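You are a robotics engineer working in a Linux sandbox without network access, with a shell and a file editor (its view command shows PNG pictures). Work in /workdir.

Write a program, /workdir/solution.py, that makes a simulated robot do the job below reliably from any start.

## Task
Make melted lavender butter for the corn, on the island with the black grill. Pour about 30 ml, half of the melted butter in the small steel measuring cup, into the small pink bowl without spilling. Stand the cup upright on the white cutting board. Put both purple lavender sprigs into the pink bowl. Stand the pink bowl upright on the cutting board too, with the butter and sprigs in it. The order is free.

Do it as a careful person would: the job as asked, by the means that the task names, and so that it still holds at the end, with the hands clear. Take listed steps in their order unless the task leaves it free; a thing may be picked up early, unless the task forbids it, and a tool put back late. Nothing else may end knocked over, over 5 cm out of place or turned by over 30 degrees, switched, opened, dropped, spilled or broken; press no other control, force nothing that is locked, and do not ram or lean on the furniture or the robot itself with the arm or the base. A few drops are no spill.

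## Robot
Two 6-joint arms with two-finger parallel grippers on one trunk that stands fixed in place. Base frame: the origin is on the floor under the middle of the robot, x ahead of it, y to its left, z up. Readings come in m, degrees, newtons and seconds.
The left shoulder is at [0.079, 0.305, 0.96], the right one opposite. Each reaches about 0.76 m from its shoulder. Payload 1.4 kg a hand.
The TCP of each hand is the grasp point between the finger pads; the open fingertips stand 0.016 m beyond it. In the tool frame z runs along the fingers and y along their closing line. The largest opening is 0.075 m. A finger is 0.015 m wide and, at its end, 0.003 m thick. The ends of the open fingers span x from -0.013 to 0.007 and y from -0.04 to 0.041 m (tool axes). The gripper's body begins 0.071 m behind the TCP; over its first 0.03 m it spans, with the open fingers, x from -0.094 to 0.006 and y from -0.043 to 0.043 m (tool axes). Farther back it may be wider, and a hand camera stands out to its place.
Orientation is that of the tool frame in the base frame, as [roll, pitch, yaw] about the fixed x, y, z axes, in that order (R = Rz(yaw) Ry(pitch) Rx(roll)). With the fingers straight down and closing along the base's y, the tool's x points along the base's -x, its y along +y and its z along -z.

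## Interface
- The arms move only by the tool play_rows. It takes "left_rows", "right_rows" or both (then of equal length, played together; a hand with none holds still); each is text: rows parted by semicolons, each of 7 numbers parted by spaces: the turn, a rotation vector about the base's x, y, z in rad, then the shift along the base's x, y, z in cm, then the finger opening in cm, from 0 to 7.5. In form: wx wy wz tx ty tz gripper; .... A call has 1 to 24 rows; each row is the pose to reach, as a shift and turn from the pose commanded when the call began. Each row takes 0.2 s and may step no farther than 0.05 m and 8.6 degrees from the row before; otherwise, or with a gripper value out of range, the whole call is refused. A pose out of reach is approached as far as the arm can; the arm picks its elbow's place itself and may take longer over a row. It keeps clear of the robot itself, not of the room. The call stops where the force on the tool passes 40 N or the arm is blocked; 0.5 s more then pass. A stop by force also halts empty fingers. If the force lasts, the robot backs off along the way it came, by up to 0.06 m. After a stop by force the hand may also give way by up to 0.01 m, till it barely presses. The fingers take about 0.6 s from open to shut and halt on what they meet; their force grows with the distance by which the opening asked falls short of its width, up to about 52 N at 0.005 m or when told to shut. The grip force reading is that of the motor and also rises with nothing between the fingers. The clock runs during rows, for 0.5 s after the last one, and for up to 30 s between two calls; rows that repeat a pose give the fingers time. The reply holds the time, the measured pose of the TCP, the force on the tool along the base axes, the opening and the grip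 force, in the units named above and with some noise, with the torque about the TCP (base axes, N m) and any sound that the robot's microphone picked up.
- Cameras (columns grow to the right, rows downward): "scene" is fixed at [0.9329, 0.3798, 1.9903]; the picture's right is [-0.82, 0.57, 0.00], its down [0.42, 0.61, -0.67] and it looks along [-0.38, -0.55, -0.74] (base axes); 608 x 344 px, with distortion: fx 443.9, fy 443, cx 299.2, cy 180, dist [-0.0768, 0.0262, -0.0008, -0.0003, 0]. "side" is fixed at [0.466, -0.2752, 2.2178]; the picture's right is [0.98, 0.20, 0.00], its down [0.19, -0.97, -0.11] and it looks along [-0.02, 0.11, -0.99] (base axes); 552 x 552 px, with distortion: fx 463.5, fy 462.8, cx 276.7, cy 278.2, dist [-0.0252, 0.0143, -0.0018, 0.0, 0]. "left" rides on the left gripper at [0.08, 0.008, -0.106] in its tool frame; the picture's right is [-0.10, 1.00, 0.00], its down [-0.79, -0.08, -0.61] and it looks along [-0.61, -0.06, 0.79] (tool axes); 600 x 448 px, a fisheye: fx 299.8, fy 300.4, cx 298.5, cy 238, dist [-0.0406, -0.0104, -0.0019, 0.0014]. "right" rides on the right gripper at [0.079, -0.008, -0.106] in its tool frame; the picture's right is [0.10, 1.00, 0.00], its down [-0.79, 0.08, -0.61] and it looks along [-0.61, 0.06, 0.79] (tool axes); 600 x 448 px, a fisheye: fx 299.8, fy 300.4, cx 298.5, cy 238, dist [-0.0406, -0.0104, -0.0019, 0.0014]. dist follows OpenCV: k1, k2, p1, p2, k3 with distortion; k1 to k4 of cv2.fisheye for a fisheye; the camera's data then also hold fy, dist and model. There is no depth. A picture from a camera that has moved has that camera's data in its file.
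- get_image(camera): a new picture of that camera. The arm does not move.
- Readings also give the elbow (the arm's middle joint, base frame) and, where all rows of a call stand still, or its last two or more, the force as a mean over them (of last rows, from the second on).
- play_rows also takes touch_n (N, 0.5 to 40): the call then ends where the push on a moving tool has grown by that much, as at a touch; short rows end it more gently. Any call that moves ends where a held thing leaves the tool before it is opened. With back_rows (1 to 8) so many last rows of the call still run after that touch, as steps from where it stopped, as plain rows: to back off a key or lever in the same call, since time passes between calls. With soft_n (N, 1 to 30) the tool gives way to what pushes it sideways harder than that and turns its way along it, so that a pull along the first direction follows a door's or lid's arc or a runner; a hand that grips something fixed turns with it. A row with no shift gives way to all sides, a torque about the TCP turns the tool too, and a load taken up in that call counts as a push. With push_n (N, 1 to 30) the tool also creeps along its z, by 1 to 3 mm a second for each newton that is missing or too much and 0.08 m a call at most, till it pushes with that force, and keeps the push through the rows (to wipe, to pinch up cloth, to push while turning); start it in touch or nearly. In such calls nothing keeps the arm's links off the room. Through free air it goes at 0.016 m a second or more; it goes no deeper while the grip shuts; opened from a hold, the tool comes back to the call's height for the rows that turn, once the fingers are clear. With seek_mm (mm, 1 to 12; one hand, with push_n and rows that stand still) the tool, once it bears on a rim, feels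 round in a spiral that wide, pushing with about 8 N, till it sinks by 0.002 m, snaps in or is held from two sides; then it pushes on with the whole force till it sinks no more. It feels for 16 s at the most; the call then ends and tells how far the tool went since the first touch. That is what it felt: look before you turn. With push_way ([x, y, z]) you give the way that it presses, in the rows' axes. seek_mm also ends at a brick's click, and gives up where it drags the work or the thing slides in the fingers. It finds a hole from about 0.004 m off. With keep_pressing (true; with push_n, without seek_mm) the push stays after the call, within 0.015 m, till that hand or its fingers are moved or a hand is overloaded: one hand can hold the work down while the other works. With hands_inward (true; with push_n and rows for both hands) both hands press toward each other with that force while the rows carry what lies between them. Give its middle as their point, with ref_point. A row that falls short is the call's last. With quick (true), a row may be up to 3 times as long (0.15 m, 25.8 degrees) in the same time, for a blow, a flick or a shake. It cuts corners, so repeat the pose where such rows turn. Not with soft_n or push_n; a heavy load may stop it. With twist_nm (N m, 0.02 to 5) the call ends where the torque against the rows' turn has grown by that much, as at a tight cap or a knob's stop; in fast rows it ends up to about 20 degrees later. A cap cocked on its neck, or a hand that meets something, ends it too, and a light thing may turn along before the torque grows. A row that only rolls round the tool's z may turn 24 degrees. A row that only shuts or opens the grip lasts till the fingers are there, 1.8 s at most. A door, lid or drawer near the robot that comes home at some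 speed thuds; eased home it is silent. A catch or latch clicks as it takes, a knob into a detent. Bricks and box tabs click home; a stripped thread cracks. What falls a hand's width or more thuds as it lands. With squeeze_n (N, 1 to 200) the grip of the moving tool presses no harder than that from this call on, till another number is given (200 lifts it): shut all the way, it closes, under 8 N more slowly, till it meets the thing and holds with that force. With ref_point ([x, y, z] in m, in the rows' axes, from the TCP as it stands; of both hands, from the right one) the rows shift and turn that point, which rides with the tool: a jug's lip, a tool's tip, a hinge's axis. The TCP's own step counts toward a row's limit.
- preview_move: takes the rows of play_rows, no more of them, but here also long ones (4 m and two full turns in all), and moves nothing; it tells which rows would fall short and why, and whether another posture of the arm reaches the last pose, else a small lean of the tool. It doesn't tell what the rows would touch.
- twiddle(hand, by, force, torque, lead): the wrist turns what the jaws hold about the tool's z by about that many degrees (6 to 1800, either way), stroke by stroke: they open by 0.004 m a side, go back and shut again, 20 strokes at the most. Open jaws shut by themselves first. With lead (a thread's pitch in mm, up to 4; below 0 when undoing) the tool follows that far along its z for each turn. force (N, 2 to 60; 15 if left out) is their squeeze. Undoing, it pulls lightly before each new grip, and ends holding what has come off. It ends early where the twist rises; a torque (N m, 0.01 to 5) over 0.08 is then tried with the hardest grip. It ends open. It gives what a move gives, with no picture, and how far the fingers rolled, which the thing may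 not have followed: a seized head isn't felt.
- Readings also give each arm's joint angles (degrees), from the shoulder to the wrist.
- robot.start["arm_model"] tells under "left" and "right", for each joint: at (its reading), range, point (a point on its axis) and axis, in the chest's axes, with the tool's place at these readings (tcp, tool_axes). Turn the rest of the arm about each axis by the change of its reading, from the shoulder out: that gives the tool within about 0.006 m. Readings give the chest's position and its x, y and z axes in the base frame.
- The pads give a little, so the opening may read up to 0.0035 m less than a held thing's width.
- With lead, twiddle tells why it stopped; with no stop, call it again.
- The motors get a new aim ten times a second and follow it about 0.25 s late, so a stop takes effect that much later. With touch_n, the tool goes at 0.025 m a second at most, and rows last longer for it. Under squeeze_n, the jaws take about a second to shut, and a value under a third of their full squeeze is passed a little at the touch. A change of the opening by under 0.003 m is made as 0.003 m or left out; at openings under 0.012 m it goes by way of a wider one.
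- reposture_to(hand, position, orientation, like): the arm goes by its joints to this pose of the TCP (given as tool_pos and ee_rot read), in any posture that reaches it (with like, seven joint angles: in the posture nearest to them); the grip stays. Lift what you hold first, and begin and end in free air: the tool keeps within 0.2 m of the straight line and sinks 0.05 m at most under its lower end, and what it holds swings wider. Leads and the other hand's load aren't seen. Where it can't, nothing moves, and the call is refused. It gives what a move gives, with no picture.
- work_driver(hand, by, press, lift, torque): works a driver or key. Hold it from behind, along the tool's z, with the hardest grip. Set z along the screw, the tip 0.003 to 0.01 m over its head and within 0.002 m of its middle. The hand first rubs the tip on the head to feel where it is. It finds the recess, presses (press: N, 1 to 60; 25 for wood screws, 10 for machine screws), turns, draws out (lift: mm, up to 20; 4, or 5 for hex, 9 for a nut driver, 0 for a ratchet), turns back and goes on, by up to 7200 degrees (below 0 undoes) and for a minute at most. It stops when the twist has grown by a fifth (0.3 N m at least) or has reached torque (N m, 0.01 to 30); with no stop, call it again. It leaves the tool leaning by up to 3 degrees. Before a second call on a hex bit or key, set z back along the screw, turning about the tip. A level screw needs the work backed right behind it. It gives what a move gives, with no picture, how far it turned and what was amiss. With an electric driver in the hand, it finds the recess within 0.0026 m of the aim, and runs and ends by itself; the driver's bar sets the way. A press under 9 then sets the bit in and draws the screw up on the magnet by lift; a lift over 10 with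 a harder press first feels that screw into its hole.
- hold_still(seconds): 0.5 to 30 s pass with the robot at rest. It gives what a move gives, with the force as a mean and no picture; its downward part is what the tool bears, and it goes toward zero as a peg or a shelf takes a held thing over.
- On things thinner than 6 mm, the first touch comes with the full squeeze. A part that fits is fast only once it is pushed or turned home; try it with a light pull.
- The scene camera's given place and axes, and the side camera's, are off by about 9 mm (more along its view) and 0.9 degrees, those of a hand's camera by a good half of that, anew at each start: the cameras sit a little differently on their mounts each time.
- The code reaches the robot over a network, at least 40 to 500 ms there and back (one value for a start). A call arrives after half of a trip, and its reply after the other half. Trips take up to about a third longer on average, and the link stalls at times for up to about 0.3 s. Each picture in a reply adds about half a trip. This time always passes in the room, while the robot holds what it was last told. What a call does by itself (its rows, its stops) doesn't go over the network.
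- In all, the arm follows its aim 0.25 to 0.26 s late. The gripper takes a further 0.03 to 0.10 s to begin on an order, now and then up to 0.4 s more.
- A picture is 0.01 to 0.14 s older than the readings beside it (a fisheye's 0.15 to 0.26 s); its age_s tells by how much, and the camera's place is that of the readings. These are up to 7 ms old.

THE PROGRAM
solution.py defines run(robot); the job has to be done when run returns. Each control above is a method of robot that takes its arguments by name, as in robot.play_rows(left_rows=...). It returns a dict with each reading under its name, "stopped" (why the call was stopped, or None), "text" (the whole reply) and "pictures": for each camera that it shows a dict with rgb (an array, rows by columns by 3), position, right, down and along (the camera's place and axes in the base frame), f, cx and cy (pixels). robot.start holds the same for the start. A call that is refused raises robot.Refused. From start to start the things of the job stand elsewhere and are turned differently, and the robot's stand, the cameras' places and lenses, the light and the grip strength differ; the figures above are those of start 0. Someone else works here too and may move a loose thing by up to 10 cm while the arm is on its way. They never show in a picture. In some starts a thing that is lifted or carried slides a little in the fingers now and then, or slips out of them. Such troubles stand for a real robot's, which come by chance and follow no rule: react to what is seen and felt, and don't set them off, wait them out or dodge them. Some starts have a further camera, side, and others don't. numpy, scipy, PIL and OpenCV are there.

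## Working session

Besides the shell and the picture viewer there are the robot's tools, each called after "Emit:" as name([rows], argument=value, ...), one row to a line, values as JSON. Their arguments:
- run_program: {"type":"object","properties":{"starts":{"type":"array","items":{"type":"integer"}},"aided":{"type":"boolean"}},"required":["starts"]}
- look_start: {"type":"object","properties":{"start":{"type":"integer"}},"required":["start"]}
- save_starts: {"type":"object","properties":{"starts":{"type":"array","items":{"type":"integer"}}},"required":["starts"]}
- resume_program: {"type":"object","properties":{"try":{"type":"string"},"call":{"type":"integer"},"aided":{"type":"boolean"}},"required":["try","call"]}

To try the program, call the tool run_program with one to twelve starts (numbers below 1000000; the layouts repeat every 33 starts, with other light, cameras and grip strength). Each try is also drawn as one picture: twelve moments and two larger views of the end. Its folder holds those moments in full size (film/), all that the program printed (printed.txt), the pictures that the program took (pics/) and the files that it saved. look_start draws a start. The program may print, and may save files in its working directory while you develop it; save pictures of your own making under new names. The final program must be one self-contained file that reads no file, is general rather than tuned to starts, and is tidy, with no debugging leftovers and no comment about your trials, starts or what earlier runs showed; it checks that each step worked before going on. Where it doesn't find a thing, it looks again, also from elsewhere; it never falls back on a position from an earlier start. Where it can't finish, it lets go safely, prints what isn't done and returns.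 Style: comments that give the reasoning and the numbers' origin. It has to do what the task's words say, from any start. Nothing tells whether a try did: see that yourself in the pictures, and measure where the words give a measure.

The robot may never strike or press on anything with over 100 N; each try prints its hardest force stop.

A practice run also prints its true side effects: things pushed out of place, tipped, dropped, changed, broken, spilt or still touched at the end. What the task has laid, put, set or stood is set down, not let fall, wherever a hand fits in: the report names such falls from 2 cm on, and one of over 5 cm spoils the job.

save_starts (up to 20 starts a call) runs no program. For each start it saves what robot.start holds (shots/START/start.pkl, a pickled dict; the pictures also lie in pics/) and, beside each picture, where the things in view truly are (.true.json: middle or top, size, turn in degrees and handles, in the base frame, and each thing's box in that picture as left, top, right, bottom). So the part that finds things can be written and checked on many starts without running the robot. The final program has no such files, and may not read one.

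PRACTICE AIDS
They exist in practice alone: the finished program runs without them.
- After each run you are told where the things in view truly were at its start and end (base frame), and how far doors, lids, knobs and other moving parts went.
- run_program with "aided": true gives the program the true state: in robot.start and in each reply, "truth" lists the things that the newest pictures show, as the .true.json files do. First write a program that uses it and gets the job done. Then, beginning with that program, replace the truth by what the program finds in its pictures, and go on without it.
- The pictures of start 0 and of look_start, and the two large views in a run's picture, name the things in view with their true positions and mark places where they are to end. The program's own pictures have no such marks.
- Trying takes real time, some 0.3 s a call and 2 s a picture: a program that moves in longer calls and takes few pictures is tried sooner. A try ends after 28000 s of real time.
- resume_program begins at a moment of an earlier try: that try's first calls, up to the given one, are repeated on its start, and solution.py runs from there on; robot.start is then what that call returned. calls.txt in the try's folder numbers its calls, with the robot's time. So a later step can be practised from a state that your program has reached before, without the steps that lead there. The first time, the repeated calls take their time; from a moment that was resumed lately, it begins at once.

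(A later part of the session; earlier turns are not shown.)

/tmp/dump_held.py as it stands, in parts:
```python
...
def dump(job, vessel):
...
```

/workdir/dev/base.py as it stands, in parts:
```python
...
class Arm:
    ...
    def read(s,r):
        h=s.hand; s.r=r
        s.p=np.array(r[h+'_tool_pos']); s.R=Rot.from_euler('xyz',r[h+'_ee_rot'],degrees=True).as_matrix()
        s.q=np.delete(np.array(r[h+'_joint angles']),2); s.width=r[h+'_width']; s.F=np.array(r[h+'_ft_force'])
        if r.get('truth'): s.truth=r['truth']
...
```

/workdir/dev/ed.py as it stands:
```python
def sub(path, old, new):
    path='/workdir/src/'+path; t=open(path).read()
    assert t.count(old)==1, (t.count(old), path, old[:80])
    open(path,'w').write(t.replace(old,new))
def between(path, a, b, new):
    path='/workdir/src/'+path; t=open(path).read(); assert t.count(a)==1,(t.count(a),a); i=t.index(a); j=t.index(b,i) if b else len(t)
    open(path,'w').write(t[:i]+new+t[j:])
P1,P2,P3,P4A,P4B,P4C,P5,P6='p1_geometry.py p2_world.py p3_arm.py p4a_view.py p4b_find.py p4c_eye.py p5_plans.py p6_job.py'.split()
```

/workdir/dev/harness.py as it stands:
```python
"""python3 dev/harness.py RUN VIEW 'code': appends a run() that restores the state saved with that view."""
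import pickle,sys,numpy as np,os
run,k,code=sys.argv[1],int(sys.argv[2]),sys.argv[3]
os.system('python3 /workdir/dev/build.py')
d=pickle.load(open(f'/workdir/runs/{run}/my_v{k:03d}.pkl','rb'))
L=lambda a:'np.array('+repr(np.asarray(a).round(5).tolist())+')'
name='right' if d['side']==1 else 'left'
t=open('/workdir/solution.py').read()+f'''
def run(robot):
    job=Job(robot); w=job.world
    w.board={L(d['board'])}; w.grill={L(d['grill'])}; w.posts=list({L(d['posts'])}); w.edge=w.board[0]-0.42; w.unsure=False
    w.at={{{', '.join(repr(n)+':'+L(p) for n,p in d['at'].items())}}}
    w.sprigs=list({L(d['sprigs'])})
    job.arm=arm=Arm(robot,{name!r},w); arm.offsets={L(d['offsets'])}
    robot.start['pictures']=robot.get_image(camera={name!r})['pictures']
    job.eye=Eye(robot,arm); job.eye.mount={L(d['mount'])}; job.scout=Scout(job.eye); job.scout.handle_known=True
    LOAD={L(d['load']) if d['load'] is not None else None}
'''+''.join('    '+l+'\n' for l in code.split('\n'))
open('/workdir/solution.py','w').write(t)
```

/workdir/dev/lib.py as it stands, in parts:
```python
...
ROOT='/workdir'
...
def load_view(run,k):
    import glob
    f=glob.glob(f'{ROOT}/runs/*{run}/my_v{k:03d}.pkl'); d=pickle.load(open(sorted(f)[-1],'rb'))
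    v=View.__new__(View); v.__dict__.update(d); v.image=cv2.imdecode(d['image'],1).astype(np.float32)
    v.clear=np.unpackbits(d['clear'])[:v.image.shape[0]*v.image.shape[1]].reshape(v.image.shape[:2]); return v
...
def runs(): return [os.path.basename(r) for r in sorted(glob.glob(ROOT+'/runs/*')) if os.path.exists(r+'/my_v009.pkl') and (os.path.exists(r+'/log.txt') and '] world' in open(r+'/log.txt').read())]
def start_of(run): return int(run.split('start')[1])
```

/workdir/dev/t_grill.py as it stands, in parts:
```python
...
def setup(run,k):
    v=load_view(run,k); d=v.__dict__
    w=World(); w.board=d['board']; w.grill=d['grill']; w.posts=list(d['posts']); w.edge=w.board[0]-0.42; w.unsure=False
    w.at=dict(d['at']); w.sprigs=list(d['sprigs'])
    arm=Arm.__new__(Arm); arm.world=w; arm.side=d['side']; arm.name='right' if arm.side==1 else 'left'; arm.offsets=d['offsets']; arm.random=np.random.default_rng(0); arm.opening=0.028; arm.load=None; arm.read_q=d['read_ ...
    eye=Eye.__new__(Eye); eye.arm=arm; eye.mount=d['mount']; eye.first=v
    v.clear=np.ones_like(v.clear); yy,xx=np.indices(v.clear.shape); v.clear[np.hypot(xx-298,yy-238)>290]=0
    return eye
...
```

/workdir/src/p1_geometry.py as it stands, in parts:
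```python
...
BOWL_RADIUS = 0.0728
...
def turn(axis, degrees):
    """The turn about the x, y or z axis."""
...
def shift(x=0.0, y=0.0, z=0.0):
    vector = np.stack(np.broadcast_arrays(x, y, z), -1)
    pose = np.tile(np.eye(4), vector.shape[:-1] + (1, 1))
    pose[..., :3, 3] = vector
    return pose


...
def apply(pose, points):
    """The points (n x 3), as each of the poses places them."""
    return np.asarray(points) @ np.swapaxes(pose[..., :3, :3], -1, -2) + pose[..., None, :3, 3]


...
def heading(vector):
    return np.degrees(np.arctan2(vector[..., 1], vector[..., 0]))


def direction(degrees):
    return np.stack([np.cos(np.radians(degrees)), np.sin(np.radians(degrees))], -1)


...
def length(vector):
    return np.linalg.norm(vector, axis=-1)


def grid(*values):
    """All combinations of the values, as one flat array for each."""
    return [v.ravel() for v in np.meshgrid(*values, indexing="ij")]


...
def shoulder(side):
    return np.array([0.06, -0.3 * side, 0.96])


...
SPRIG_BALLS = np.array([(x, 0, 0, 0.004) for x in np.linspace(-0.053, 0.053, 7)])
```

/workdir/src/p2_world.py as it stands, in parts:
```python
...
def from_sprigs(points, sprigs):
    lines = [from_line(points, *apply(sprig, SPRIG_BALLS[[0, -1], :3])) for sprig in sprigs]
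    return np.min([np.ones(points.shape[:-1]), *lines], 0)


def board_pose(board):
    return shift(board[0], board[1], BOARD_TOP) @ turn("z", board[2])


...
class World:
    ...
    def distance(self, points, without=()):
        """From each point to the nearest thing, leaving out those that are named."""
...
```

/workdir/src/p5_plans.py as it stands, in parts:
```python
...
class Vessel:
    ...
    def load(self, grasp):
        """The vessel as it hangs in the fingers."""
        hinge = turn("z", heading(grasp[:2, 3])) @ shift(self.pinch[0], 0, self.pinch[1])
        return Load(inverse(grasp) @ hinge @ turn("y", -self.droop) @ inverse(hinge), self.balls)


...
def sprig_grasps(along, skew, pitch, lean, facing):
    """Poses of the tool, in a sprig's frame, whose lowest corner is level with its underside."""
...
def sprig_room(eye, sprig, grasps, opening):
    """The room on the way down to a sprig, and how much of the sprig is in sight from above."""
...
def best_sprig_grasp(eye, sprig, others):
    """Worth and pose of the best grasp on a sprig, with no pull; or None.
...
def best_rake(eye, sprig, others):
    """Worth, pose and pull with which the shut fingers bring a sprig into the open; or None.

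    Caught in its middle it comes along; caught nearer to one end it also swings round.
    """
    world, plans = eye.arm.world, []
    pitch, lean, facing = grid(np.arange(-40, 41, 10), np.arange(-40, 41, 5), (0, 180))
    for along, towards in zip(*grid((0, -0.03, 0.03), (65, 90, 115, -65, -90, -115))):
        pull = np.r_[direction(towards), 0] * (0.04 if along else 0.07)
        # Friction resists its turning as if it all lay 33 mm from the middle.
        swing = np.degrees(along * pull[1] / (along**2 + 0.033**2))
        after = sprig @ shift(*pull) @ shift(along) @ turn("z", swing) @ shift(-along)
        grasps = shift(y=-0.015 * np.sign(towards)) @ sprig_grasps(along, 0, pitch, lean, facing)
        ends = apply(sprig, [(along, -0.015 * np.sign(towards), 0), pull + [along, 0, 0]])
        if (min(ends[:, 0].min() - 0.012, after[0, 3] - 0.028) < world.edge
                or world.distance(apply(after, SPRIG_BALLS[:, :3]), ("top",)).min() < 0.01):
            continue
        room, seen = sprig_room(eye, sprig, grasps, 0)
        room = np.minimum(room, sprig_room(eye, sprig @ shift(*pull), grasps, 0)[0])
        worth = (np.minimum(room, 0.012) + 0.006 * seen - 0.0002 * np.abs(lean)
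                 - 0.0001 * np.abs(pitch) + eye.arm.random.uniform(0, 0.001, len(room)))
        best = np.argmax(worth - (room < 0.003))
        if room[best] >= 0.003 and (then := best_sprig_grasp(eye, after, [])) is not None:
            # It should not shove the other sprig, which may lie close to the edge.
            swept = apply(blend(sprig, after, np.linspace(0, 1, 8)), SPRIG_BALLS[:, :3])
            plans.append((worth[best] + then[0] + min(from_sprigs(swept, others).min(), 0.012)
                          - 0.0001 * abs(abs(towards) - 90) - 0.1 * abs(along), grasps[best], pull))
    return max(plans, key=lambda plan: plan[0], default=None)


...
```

```bash
cd /workdir; cat > dev/t_moved.py <<'EOF'
import sys
sys.path.insert(0,'/workdir/dev')
from t_grill import *
def cases(n_per=3,seed=0):
    rng=np.random.default_rng(seed); out=[]; seen=set()
    for r in runs()[::-1]:
        s=start_of(r)%33
        if s in seen or int(r[:3])<30: continue
        log=open(f'{ROOT}/runs/{r}/log.txt').read().splitlines()
        k=int([l for l in log if '] world' in l][0].split(']')[0].split('v')[-1])
        try: eye=setup(r,k)
        except Exception as e: continue
        if len(eye.arm.world.sprigs)!=2: continue
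        seen.add(s); out.append((r,k))
    return out
def moved(eye,rng,n):
    w=eye.arm.world; res=[]
    for sp in w.sprigs:
        m=0
        for _ in range(200):
            p=shift(*(rng.uniform(0.04,0.10)*direction(rng.uniform(-180,180))))@sp
            pts=apply(p,SPRIG_BALLS[:,:3])
            if w.distance(pts,('top',)).min()<0.004 or p[0,3]<w.edge+0.02 or length(pts[:,:2]-w.at['bowl'][:2,3]).min()<BOWL_RADIUS: continue
            res.append(p); m+=1
            if m==n: break
    return res
def solve(eye,sprig):
    for step in range(3):
        if best_sprig_grasp(eye,sprig,[]) is not None: return step
        if (p:=best_rake(eye,sprig,[])) is None: return -1
        return 1
if __name__=='__main__':
    part=int(sys.argv[1]); out=[]
    for i,(r,k) in enumerate(cases()):
        if i%2!=part: continue
        eye=setup(r,k); w=eye.arm.world; rng=np.random.default_rng(i)
        sp=moved(eye,rng,6)
        w.at['cup']=board_pose(w.board)@shift(-0.03,-0.15)@turn('z',-90)
        b0=w.at['bowl']
        for p in sp:
            w.at['bowl']=b0
            res=solve(eye,p); res2=res
            if res<0:
                w.at['bowl']=board_pose(w.board)@shift(-0.075,-0.02); res2=solve(eye,p)
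            out.append((r,k,p,res,res2))
    pickle.dump(out,open(f'/tmp/moved{part}.pkl','wb'))
EOF
(time python3 dev/t_moved.py 0) 2>&1 | tail -4 & python3 dev/t_moved.py 1 | tail -3; wait
python3 - <<'EOF'
import pickle,numpy as np,sys
sys.path.insert(0,'/workdir/dev')
from t_grill import *
o=sum((pickle.load(open(f'/tmp/moved{p}.pkl','rb')) for p in (0,1)),[])
from collections import Counter
print(len(o),Counter((a[3],a[4]) for a in o))
for r,k,p,a,b in o:
    if b<0:
        e=setup(r,k); w=e.arm.world; del w.at['bowl'],w.at['cup']
        print(r,e.arm.side,(p[:2,3]-w.grill[:2]).round(3),round(heading(p[:2,0])),w.distance(apply(p,SPRIG_BALLS[[0,3,6],:3]),('top',)).round(3),'edge',round(p[0,3]-w.edge,3),'reach',round(float(length(p[:2,3]-shoulder(e.arm.side)[:2])),3))
EOF
```

```text
real	0m47.974s
user	0m46.967s
sys	0m0.539s
396 Counter({(0, 0): 327, (1, 1): 49, (-1, -1): 9, (-1, 1): 8, (-1, 0): 3})
080_start461 -1 [-0.157 -0.205] -172 [0.007 0.013 0.034] edge 0.093 reach 0.55
080_start461 -1 [-0.14  -0.206] -172 [0.009 0.015 0.028] edge 0.11 reach 0.559
063_start447 -1 [-0.23  -0.186] 128 [0.044 0.026 0.031] edge 0.028 reach 0.603
063_start447 -1 [-0.232 -0.181] 128 [0.04  0.023 0.031] edge 0.026 reach 0.607
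063_start445 1 [-0.111 -0.212] 180 [0.019 0.013 0.012] edge 0.121 reach 0.354
063_start445 1 [-0.16  -0.208] 180 [0.01  0.007 0.028] edge 0.072 reach 0.306
063_start450 1 [-0.216 -0.179] -20 [0.04  0.011 0.007] edge 0.042 reach 0.374
044_start433 1 [-0.134 -0.202] 0 [0.013 0.007 0.01 ] edge 0.096 reach 0.357
040_start401 1 [-0.123 -0.194] 0 [0.015 0.012 0.01 ] edge 0.129 reach 0.434
```

```bash
cd /workdir; cat > dev/t_moved2.py <<'EOF'
import sys
sys.path.insert(0,'/workdir/dev')
from t_grill import *
def rake2(eye, sprig, others, behind, alongs, pulls, least):
    world, plans = eye.arm.world, []
    pitch, lean, facing = grid(np.arange(-40, 41, 10), np.arange(-45, 46, 5), (0, 180))
    for along, towards, far in zip(*grid(alongs, (45,65, 90, 115,135,-45, -65, -90, -115,-135),pulls)):
        pull = np.r_[direction(towards), 0] * far
        swing = np.degrees(along * pull[1] / (along**2 + 0.033**2))
        if abs(swing)>50: continue
        after = sprig @ shift(*pull) @ shift(along) @ turn("z", swing) @ shift(-along)
        grasps = shift(y=-behind * np.sign(towards)) @ sprig_grasps(along, 0, pitch, lean, facing)
        ends = apply(sprig, [(along, -behind * np.sign(towards), 0), pull + [along, 0, 0]])
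        if (min(ends[:, 0].min() - 0.012, after[0, 3] - 0.028) < world.edge
                or world.distance(apply(after, SPRIG_BALLS[:, :3]), ("top",)).min() < least):
            continue
        room, seen = sprig_room(eye, sprig, grasps, 0)
        room = np.minimum(room, sprig_room(eye, sprig @ shift(*pull), grasps, 0)[0])
        best = np.argmax(room)
        if room[best] >= 0.003:
            then = best_sprig_grasp(eye, after, [])
            plans.append((then is not None,round(room[best],4),along,towards,far,lean[best]))
    return max(plans,default=None)
o=sum((pickle.load(open(f'/tmp/moved{p}.pkl','rb')) for p in (0,1)),[])
o=[a for a in o if a[4]<0]
o.append(('080_start461',44,load_view('080_start461',44).sprigs[0],-1,-1))
for r,k,p,a,b in o:
    e=setup(r,k); w=e.arm.world
    w.at['cup']=board_pose(w.board)@shift(-0.03,-0.15)@turn('z',-90)
    w.at['bowl']=board_pose(w.board)@shift(-0.075,-0.02)
    print(r)
    for args in ((0.015,(0,-0.03,0.03),(0.04,0.07),-0.005),(0.015,(0,-0.02,0.02,-0.04,0.04),(0.04,0.07),-0.005),(0.011,(0,-0.02,0.02,-0.04,0.04),(0.04,0.07),-0.005)):
        print('   ',rake2(e,p,[],*args))
EOF
python3 dev/t_moved2.py | sed 's/np.float64//g; s/np.int64//g'
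```

```text
080_start461
    (True, (0.0109), (0.03), (135), (0.07), (-35))
    (True, (0.0147), (0.04), (115), (0.04), (-30))
    (True, (0.0167), (0.04), (115), (0.04), (-30))
080_start461
    (True, (0.008), (0.03), (135), (0.07), (-45))
    (True, (0.0111), (0.04), (135), (0.04), (-35))
    (True, (0.0144), (0.04), (135), (0.04), (-30))
063_start447
    (True, (0.0189), (-0.03), (135), (0.07), (-25))
    (True, (0.0201), (-0.04), (135), (0.07), (-25))
    (True, (0.0203), (-0.04), (135), (0.07), (-25))
063_start447
    (True, (0.017), (-0.03), (135), (0.07), (-30))
    (True, (0.0189), (-0.04), (135), (0.07), (-25))
    (True, (0.0201), (-0.04), (135), (0.07), (-25))
063_start445
    (True, (0.0048), (-0.03), (135), (0.07), (-45))
    (True, (0.0058), (-0.04), (135), (0.07), (-45))
    (True, (0.0097), (-0.04), (135), (0.07), (-45))
063_start445
    (False, (0.0152), (0.03), (-45), (0.04), (-35))
    (False, (0.0123), (0.02), (-45), (0.04), (-40))
    (True, (0.0048), (0.02), (135), (0.07), (-45))
063_start450
    (True, (0.0128), (-0.03), (-45), (0.07), (35))
    (True, (0.0085), (-0.02), (-45), (0.07), (40))
    (True, (0.0113), (-0.02), (-45), (0.07), (35))
044_start433
    None
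    None
    None
040_start401
    None
    None
    (True, (0.0057), (-0.04), (-45), (0.07), (45))
080_start461
    (True, (0.0085), (0.03), (135), (0.07), (-40))
    (True, (0.0125), (0.04), (135), (0.07), (-35))
    (True, (0.0148), (0.04), (135), (0.07), (-30))
```

```bash
cd /workdir; python3 - <<'EOF'
import sys
sys.path.insert(0,'/workdir/dev')
from ed import *
sub(P5,'''    Caught in its middle it comes along; caught nearer to one end it also swings round.
    """''','''    Caught in its middle it comes along; caught nearer to one end it also swings round. A slanting
    pull swings it less, and draws one that lies along the grill out past the corner.
    """''')
sub(P5,'''    for along, towards in zip(*grid((0, -0.03, 0.03), (65, 90, 115, -65, -90, -115))):
        pull = np.r_[direction(towards), 0] * (0.04 if along else 0.07)
''','''    for along, slant, side in zip(*grid((0, -0.03, 0.03), (0, -25, 25, -45, 45), (-1, 1))):
        pull = np.r_[direction(90 * side + slant), 0] * (0.04 if along and abs(slant) < 30 else 0.07)
''')
sub(P5,'''        grasps = shift(y=-0.015 * np.sign(towards)) @ sprig_grasps(along, 0, pitch, lean, facing)
        ends = apply(sprig, [(along, -0.015 * np.sign(towards), 0), pull + [along, 0, 0]])
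        if (min(ends[:, 0].min() - 0.012, after[0, 3] - 0.028) < world.edge
                or world.distance(apply(after, SPRIG_BALLS[:, :3]), ("top",)).min() < 0.01):
            continue
''','''        grasps = shift(y=-0.015 * side) @ sprig_grasps(along, 0, pitch, lean, facing)
        ends = apply(sprig, [(along, -0.015 * side, 0), pull + [along, 0, 0]])
        gap = world.distance(apply(after, SPRIG_BALLS[:, :3]), ("top",)).min()
        if min(ends[:, 0].min() - 0.012, after[0, 3] - 0.028) < world.edge or gap < 0:
            continue
''')
sub(P5,'''            plans.append((worth[best] + then[0] + min(from_sprigs(swept, others).min(), 0.012)
                          - 0.0001 * abs(abs(towards) - 90) - 0.1 * abs(along), grasps[best], pull))
''','''            gaps = min(from_sprigs(swept, others).min(), 0.012) + min(gap, 0.01)
            plans.append((worth[best] + then[0] + gaps - 0.000004 * slant**2 - 0.1 * abs(along),
                          grasps[best], pull))
''')
EOF
python3 dev/build.py; sed -n 333,392p src/p6_job.py; grep -n "333\.\|33[0-9] s\|32[0-9] s" runs/080_start461/calls.txt | head; sed -n 1,3p runs/080_start461/calls.txt | cut -c1-200
(python3 dev/t_moved.py 0 & python3 dev/t_moved.py 1; wait)
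python3 - <<'EOF'
import pickle
from collections import Counter
o=sum((pickle.load(open(f'/tmp/moved{p}.pkl','rb')) for p in (0,1)),[])
print(len(o),Counter((a[3],a[4]) for a in o))
EOF
```

```text
class Job:
    def __init__(self, robot):
        self.robot, self.world = robot, World()
        self.troubles = (Trouble, robot.Refused)
        self.poured = 0.0
        self.held = None    # the vessel in the hand, and where it stood
        self.pinch = None   # the pose from which the tool lifted the last sprig

    def prepare(self):
        robot, world = self.robot, self.world
        first_glance(robot, world)
        names = ("left", "right") if world.board[1] > 0 else ("right", "left")
        self.arm, idle = (Arm(robot, name, world) for name in names)
        # The robot keeps its hands a quarter of a metre apart, so a near idle arm swings aside.
        if length(idle.pose[:2, 3] - world.at["bowl"][:2, 3]) < 0.55:
            idle.follow(np.linspace(idle.q, np.r_[-85, idle.q[1:]], 20))
        self.eye = Eye(robot, self.arm)
        self.scout = Scout(self.eye)
        self.scout.survey()
        debug('world', world.board, world.grill, world.posts, {k: (v[:3, 3], heading(v[:2, 0])) for k, v in world.at.items()}, [(v[:3, 3], heading(v[:2, 0])) for v in world.sprigs])

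    def on_board(self, vessel):
        pose = self.world.at.get(vessel.name)
        return pose is not None and inside_board(pose[:3, 3], self.world.board) > vessel.foot

    def left_to_do(self):
        """The steps that are not done yet, with their names, in the order that suits them."""
        ready = not self.world.unsure
        steps = ((self.pour, "pour the butter", self.poured > 0.8 * WANTED),
                 (self.move_cup, "stand the cup on the board", ready and self.on_board(CUP)),
                 (self.move_sprig, "put the sprigs into the bowl", len(self.world.laid) > 1),
                 (self.move_bowl, "stand the bowl on the board", ready and self.on_board(BOWL)))
        return {step: name for step, name, done in steps if not done}

    def work(self):
        failures, inspected = Counter(), False
        for _ in range(6 * TRIES):
            names = self.left_to_do()
            steps = [step for step in names if failures[step] < TRIES]
            if inspected and not steps:
                return
            # The pour comes first, since sprigs would hide the pool. Any other step that failed
            # twice waits for the rest, which may clear its way.
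            step = min(steps, key=lambda s: failures[s] // 2 * (s != self.pour),
                       default=self.inspect)
            inspected = not steps
            debug('STEP', step.__name__)
            try:
                step()
            except self.troubles as trouble:
                print(f"Could not {names.get(step, 'check the result')} yet: {trouble}.")
                debug('TROUBLE', trouble)
                failures[step] += 1
                self.recover()

    # -- vessels -----------------------------------------------------------------------------
    def stays(self, vessel, pose):
        now = self.world.at[vessel.name]
        return length((now - pose)[:2, 3]) < MOVED and angle_between(now, pose) < 15

1 7.0 s play_rows
2 8.2 s hold_still
3 8.4 s get_image
396 Counter({(0, 0): 327, (1, 1): 63, (-1, 1): 3, (-1, -1): 2, (-1, 0): 1})
```

```bash
cd /workdir; awk '$2>326 && $2<338' runs/080_start461/calls.txt; python3 dev/harness.py 080_start461 34 'job.poured=30; w.laid=[0]; w.sprigs=[]; job.scout.locate_sprig(); job.work(); print(job.left_to_do().values())'; python3 - <<'EOF'
import sys
sys.path.insert(0,'/workdir/dev')
from lib import *
v=load_view('080_start461',34); print([s[:3,3] for s in v.sprigs], v.load is None)
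EOF
```

```text
164 326.2 s play_rows
165 327.8 s play_rows
166 329.3 s play_rows
167 331.4 s play_rows
168 332.7 s hold_still
169 332.9 s get_image
170 334.8 s play_rows
171 335.8 s play_rows
172 336.7 s play_rows
[array([0.39  , 0.7415, 0.924 ])] True
```

Emit:
resume_program(try="080_start461", call=169)

```text
start 461: the program ran to its end; ended at 495 s after 97 calls; force stops 0; side effects: none; picture: runs/081_start461/film.png
truly, at the start (base frame, m): measuring cup middle [0.453, 0.426, 0.946], turned -58.0 degrees; small bowl middle [0.484, 0.608, 0.957], turned 90.0 degrees; cutting board top [0.716, 0.398, 0.924], turned 90.0 degrees; lavender sprig middle [0.327, 0.698, 0.924], turned -169.0 degrees; pink bowl top [0.484, 0.608, 0.927], turned 90.0 degrees; lavender sprig middle [0.34, 0.617, 0.924], turned -44.0 degrees; teaspoon middle [0.325, 0.467, 0.928], turned -83.0 degrees; jar cap middle [0.525, 0.191, 1.032], turned 117.0 degrees; lavender jar middle [0.525, 0.191, 0.976], turned 117.0 degrees; dish towel middle [0.449, 0.096, 0.938], its own corners [[0.524, 0.133, 0.934], [0.523, 0.062, 0.927], [0.542, 0.063, 0.939], [0.554, 0.11, 0.926]], 20% lying open; large mug middle [0.626, 0.04, 0.982], turned -54.0 degrees
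truly, at the end (base frame, m): measuring cup middle [0.66, 0.221, 0.95], turned -132.0 degrees; small bowl middle [0.648, 0.409, 0.961], turned 46.0 degrees; cutting board top [0.716, 0.398, 0.924], turned 90.0 degrees; lavender sprig middle [0.657, 0.402, 0.964], turned 132.0 degrees; pink bowl top [0.648, 0.409, 0.931], turned 46.0 degrees; lavender sprig middle [0.663, 0.409, 0.968], turned -130.0 degrees; jar cap middle [0.525, 0.191, 1.032], turned 117.0 degrees; lavender jar middle [0.525, 0.191, 0.976], turned 117.0 degrees; cutting board middle [0.716, 0.398, 0.922], turned 89.0 degrees; large mug middle [0.626, 0.04, 0.982], turned -54.0 degrees; dish towel middle [0.449, 0.096, 0.938], its own corners [[0.524, 0.133, 0.934], [0.523, 0.062, 0.927], [0.542, 0.063, 0.939], [0.554, 0.11, 0.926]], 20% lying open; teaspoon middle [0.325, 0.467, 0.928], turned -83.0 degrees
truly, parts that move: left island drawer slides from 0 (shut) to 370 (open) mm: 0 at the start, 0 to 0 on the way, 0 at the end
dict_values([])
```

```bash
cd /workdir; grep -h "raked\|now at\|hover sprig\|width" runs/081_start461/log.txt | cut -c1-200; for r in runs/080_*; do echo "$r $(grep ' poured [0-9.]* [0-9.]*$' $r/log.txt | cut -d']' -f2) | $(grep TROUBLE $r/log.txt | cut -d']' -f2 | tr '\n' ';' | cut -c1-150)"; done; sed -n 285,331p src/p6_job.py; sed -n 534,618p src/p6_job.py
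```

```text
[359s cpu 6 v3] hover sprig [-0.0072  0.0018  0.    ] 0.0 0.0078 along skew pitch lean [ 25.   0.  37. -20.] [0.   0.04 0.  ]
[375s cpu 7 v4] raked [-0.002   0.007   0.0036]
[382s cpu 9 v5] now at [0.0029 0.0283 0.    ] 8.0
[388s cpu 10 v6] hover sprig [ 0.0004 -0.0022  0.    ] 0.0 0.0116 along skew pitch lean [ 7.  0. 40. -4.] None
[410s cpu 10 v7] width 0.006
[444s cpu 13 v11] force 54.2 width 0.0055
runs/080_start452  poured 28.5094 43.0791 |  TROUBLE the arm was stopped: stopped in row 10 (right hand): the held thing left the tool; the commanded pose is now the measured one;
runs/080_start453  poured 29.6355 44.294 | 
runs/080_start454  poured 29.4471 48.2053 | 
runs/080_start455  poured 29.1885 44.5302 | 
runs/080_start456  poured 28.8491 42.7469 |  TROUBLE the hand does not get at the sprig; TROUBLE the hand does not get at the sprig;
runs/080_start457  poured 29.4788 31.5081 | 
runs/080_start458  poured 29.5449 46.7394 | 
runs/080_start459  poured 29.4791 43.9335 | 
runs/080_start460  poured 29.2893 44.1517 | 
runs/080_start461  poured 29.3245 47.106 |  TROUBLE the fingers hold nothing; TROUBLE the hand does not get at the sprig; TROUBLE the hand does not get at the sprig; TROUBLE the hand does not g
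runs/080_start462  poured 28.3953 28.3721 | 
runs/080_start463  poured 29.4829 46.7314 | 


def butter_in_bowl(view, foot):
    """The ml in the bowl; None if the view does not tell."""
    radius = pool_radius(view, foot)
    return None if radius is None else np.interp(radius, POOL[:, 0], POOL[:, 2])


class Gauge:
    """Tells how much has been poured, from both the cup's tilt and the pool's size.

    The tilt alone is off by some degrees, since the fill and the cup's seat in the fingers
    differ; the pool alone is off by some ml. So each look narrows down the tilt's error.
    """

    def __init__(self, before):
        self.before, self.errors = before, np.arange(-20, 20.1, 0.25)
        self.belief = self.likelihood(self.errors / 3)

    @staticmethod
    def likelihood(misses):
        """Student's t, which allows for a wrong reading now and then."""
        return (1 + misses**2 / 4)**-2.5

    def amounts(self, tilt):
        return np.maximum(np.interp(tilt + self.errors, *OUTFLOW.T), self.before)

    def note(self, tilt, pool):
        # Since the last look the cup may have crept in the fingers, or even slid.
        self.belief = gaussian_filter1d(self.belief, 1) + 0.002 * self.belief.mean()
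        spread = 1 + 0.05 * self.amounts(tilt)
        self.belief *= self.likelihood((self.amounts(tilt) - pool) / spread) / spread

    def poured(self, tilt):
        return np.average(self.amounts(tilt), weights=self.belief)

    def next_tilt(self, tilt):
        """Up to 2.5 degrees on, which let out some 5 ml."""
        tilts = tilt + np.linspace(0.6, 2.5, 20)
        return np.interp(WANTED - TRICKLE, [self.poured(more) for more in tilts], tilts)


# ---------------------------------------------------------------------------------------------
# The job.
# ---------------------------------------------------------------------------------------------
TRIES = 5


    # -- pouring -----------------------------------------------------------------------------
    def pour(self):
        spots = self.bowl_spots()

        def worth_of(load, needed):
            worth = best_pour(self.eye, load)[0]
            return worth if worth < needed else min(worth, self.place_worth(CUP, load, spots))

        self.take(CUP, lambda: best_grasp(self.arm, CUP, worth_of, np.zeros_like))
        # Above the bowl's rim, the cup is safe wherever someone may have put the bowl.
        self.arm.rise(BOWL_HEIGHT + 0.015 - CARRY, CREEP)
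        self.meter(*self.aim_cup())
        self.stand_on_board(spots)
        # From above the pool's edge is less sharp, so this only catches a pour that fell short.
        for view, foot in self.scout.into_bowl(2):
            if (pool := butter_in_bowl(view, foot)) is not None:
                debug('poured', self.poured, pool)
                self.poured = self.poured if pool > 0.7 * WANTED else pool
                break
        if self.poured < 0.8 * WANTED:
            raise Trouble("too little butter is in the bowl")

    def aim_cup(self):
        """Brings the lip over the bowl as it stands now; gives the pour's spout and heading."""
        arm = self.arm
        for _ in range(4):
            bowl = self.world.at["bowl"]
            worth, spout, towards = best_pour(self.eye, arm.load)
            debug('pour', worth, spout, towards)
            if worth < -0.015:
                raise Trouble("the cup cannot be tipped over the bowl as it is held")
            # If the cup hides the rim, it looks again tipped a little further and from higher up.
            aims = (shift(z=np.array([0, 0, 0.03, 0.06]))
                    @ pouring_pose(bowl, spout, towards, TILTS[0] + np.array([0, 9, 0, 0])))
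            for aim in aims[arm.room(arm.solve(aims @ inverse(arm.load.pose)), load=arm.load) > 0]:
                self.carry(aim)
                if self.scout.spot(BOWL, self.eye.look()) is not None:
                    break
            else:
                raise Trouble("the bowl is not under the cup")
            debug('aim', (self.world.at["bowl"] - bowl)[:3, 3])
            if length((self.world.at["bowl"] - bowl)[:2, 3]) < MOVED:
                return spout, towards
        raise Trouble("the bowl does not stay in its place")

    def watch_pool(self, bowl):
        """The ml in the bowl, if they can be seen; it has to be still at that pose."""
        for _ in range(2):
            view = self.eye.look()
            foot = self.scout.spot(BOWL, view)
            if foot is not None and length(foot[:2] - bowl[:2, 3]) < 2 * MOVED:
                return butter_in_bowl(view, foot)
        raise Trouble("the bowl is no longer under the cup")

    def meter(self, spout, towards):
        """Tips the cup step by step till as much has run out as should."""
        arm, bowl = self.arm, self.world.at["bowl"]
        gauge, tilt, full = Gauge(self.poured), TILTS[0], 0

        def tip(to, pace):
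            nonlocal tilt
            cups = pouring_pose(bowl, spout, towards, np.linspace(tilt, to, 12))
            path = arm.solve(cups @ inverse(arm.load.pose))
            tilt = to
            arm.follow(path + np.linspace(1, 0, 12)[:, None] * (arm.q - path[0]), pace)

        try:
            to = OUTFLOW[0, 0] - 5
            # Whatever the tilt says, two looks that show more than enough end the pour.
            while self.poured < WANTED - TRICKLE - 0.7 and full < 2 and to <= TILTS[-1]:
                tip(to, (0.005, 1.5))
                arm.wait(2)     # the butter runs on for about so long
                if (pool := self.watch_pool(bowl)) is not None:
                    gauge.note(tilt, pool)
                    full += pool > WANTED + 1
                self.poured, to = gauge.poured(tilt), gauge.next_tilt(tilt)
                debug('meter', round(tilt, 1), round(float(np.degrees(np.arccos((arm.pose @ arm.load.pose)[2, 2]))), 1), 'pool', pool, 'poured', self.poured, 'e', np.average(gauge.errors, weights=gauge.belief), (self.world.at['bowl'] - bowl)[:3, 3], arm.width)
        finally:
            self.poured = max(gauge.poured(tilt), WANTED * (full > 1))
            if arm.width > EMPTY:
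                tip(TILTS[0], (0.01, 3.5))
        # Let the last drop fall while the lip is still over the bowl.
        arm.wait(2)
```

```bash
cd /workdir; python3 - <<'EOF'
import sys
sys.path.insert(0,'/workdir/dev')
from ed import *
sub(P5,'''        pull = np.r_[direction(90 * side + slant), 0] * (0.04 if along and abs(slant) < 30 else 0.07)
''','''        far = 0.04 if along and abs(slant) < 30 else 0.07
        pull = far * np.r_[direction(90 * side + slant), 0]
''')
EOF
python3 dev/build.py final; awk 'length>100' solution.py | head; grep -c debug solution.py; wc -l solution.py; grep -n "open(\|pickle\|savez\|imwrite\|truth" solution.py; cp solution.py /tmp/sol_final_082.py; python3 -c "import ast;ast.parse(open('/workdir/solution.py').read())"; sed -n 1,60p solution.py
```

```text
0
2266 solution.py
"""Melted lavender butter: half the butter and both sprigs go into the pink bowl, and cup and
bowl are stood on the cutting board.

The fixed cameras only say roughly where to look. One arm does all the work and measures with
its own camera, which it first calibrates on the two rims, since the joints' readings are off by
degrees. Before each grasp it looks again, as things may have been moved. It pours by small
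steps and reads the amount from the pool in the bowl. A step that fails ends with the held thing
set down and a new look round, and is then tried again.
"""
import copy
from collections import Counter

import cv2
import numpy as np
from scipy.ndimage import gaussian_filter1d, map_coordinates
from scipy.spatial.transform import Rotation

# ---------------------------------------------------------------------------------------------
# Sizes of the things (m). They say what to look for; all places come from the pictures.
# ---------------------------------------------------------------------------------------------
TOP = 0.92                      # height of the island's worktop
BOARD_TOP = TOP + 0.004
BOARD_HALF = (0.15, 0.255)      # half the board's width and length
CUP_HEIGHT = 0.052
CUP_INSIDE = 0.036              # inner radius at the rim; the rolled bead stands out to 0.039
CUP_OUTSIDE = 0.039
HANDLE_HEIGHT = 0.05
HANDLE_END = 0.126              # from the cup's axis; the handle is flat, at the rim's height
BOWL_HEIGHT = 0.074
BOWL_RADIUS = 0.0728
# (radius, height) of the middle of the bowl's wall, which is about 5 mm thick.
BOWL_WALL = np.array([(0.0, 0.004), (0.030, 0.004), (0.042, 0.014), (0.055, 0.029),
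                      (0.063, 0.045), (0.0675, 0.060), (0.0705, 0.072)])
# Radius, height and ml of a pool of butter in the bowl, as the bowl's shape gives them.
POOL = np.array([(0.0, 0.007, 0), (0.021, 0.008, 2.5), (0.026, 0.008, 6), (0.0307, 0.0105, 10.5),
                 (0.033, 0.012, 18), (0.035, 0.0127, 26), (0.0382, 0.015, 37), (0.044, 0.021, 65),
                 (0.056, 0.035, 170)])
GRILL_HALF = (0.232, 0.176)     # at its foot; higher up it bulges by 0.01
GRILL_CORNER = 0.075            # radius of its corners
GRILL_TOP = TOP + 0.136
FOOD_TOP = TOP + 0.19           # corn and chicken on the grill
POST_TOP = TOP + 0.13           # the jar and the mug


class Trouble(Exception):
    """A step could not be done, or did not work."""


# ---------------------------------------------------------------------------------------------
# Poses are 4 x 4 matrices and angles are degrees. Nearly all functions also take whole arrays
# of them, so that the planner can weigh thousands of ways at once.
# ---------------------------------------------------------------------------------------------
def turn(axis, degrees):
    """The turn about the x, y or z axis."""
    angle = np.radians(degrees)
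    i, j = {"x": (1, 2), "y": (2, 0), "z": (0, 1)}[axis]
    pose = np.tile(np.eye(4), np.shape(angle) + (1, 1))
    pose[..., i, i] = pose[..., j, j] = np.cos(angle)
    pose[..., j, i] = np.sin(angle)
    pose[..., i, j] = -np.sin(angle)
```

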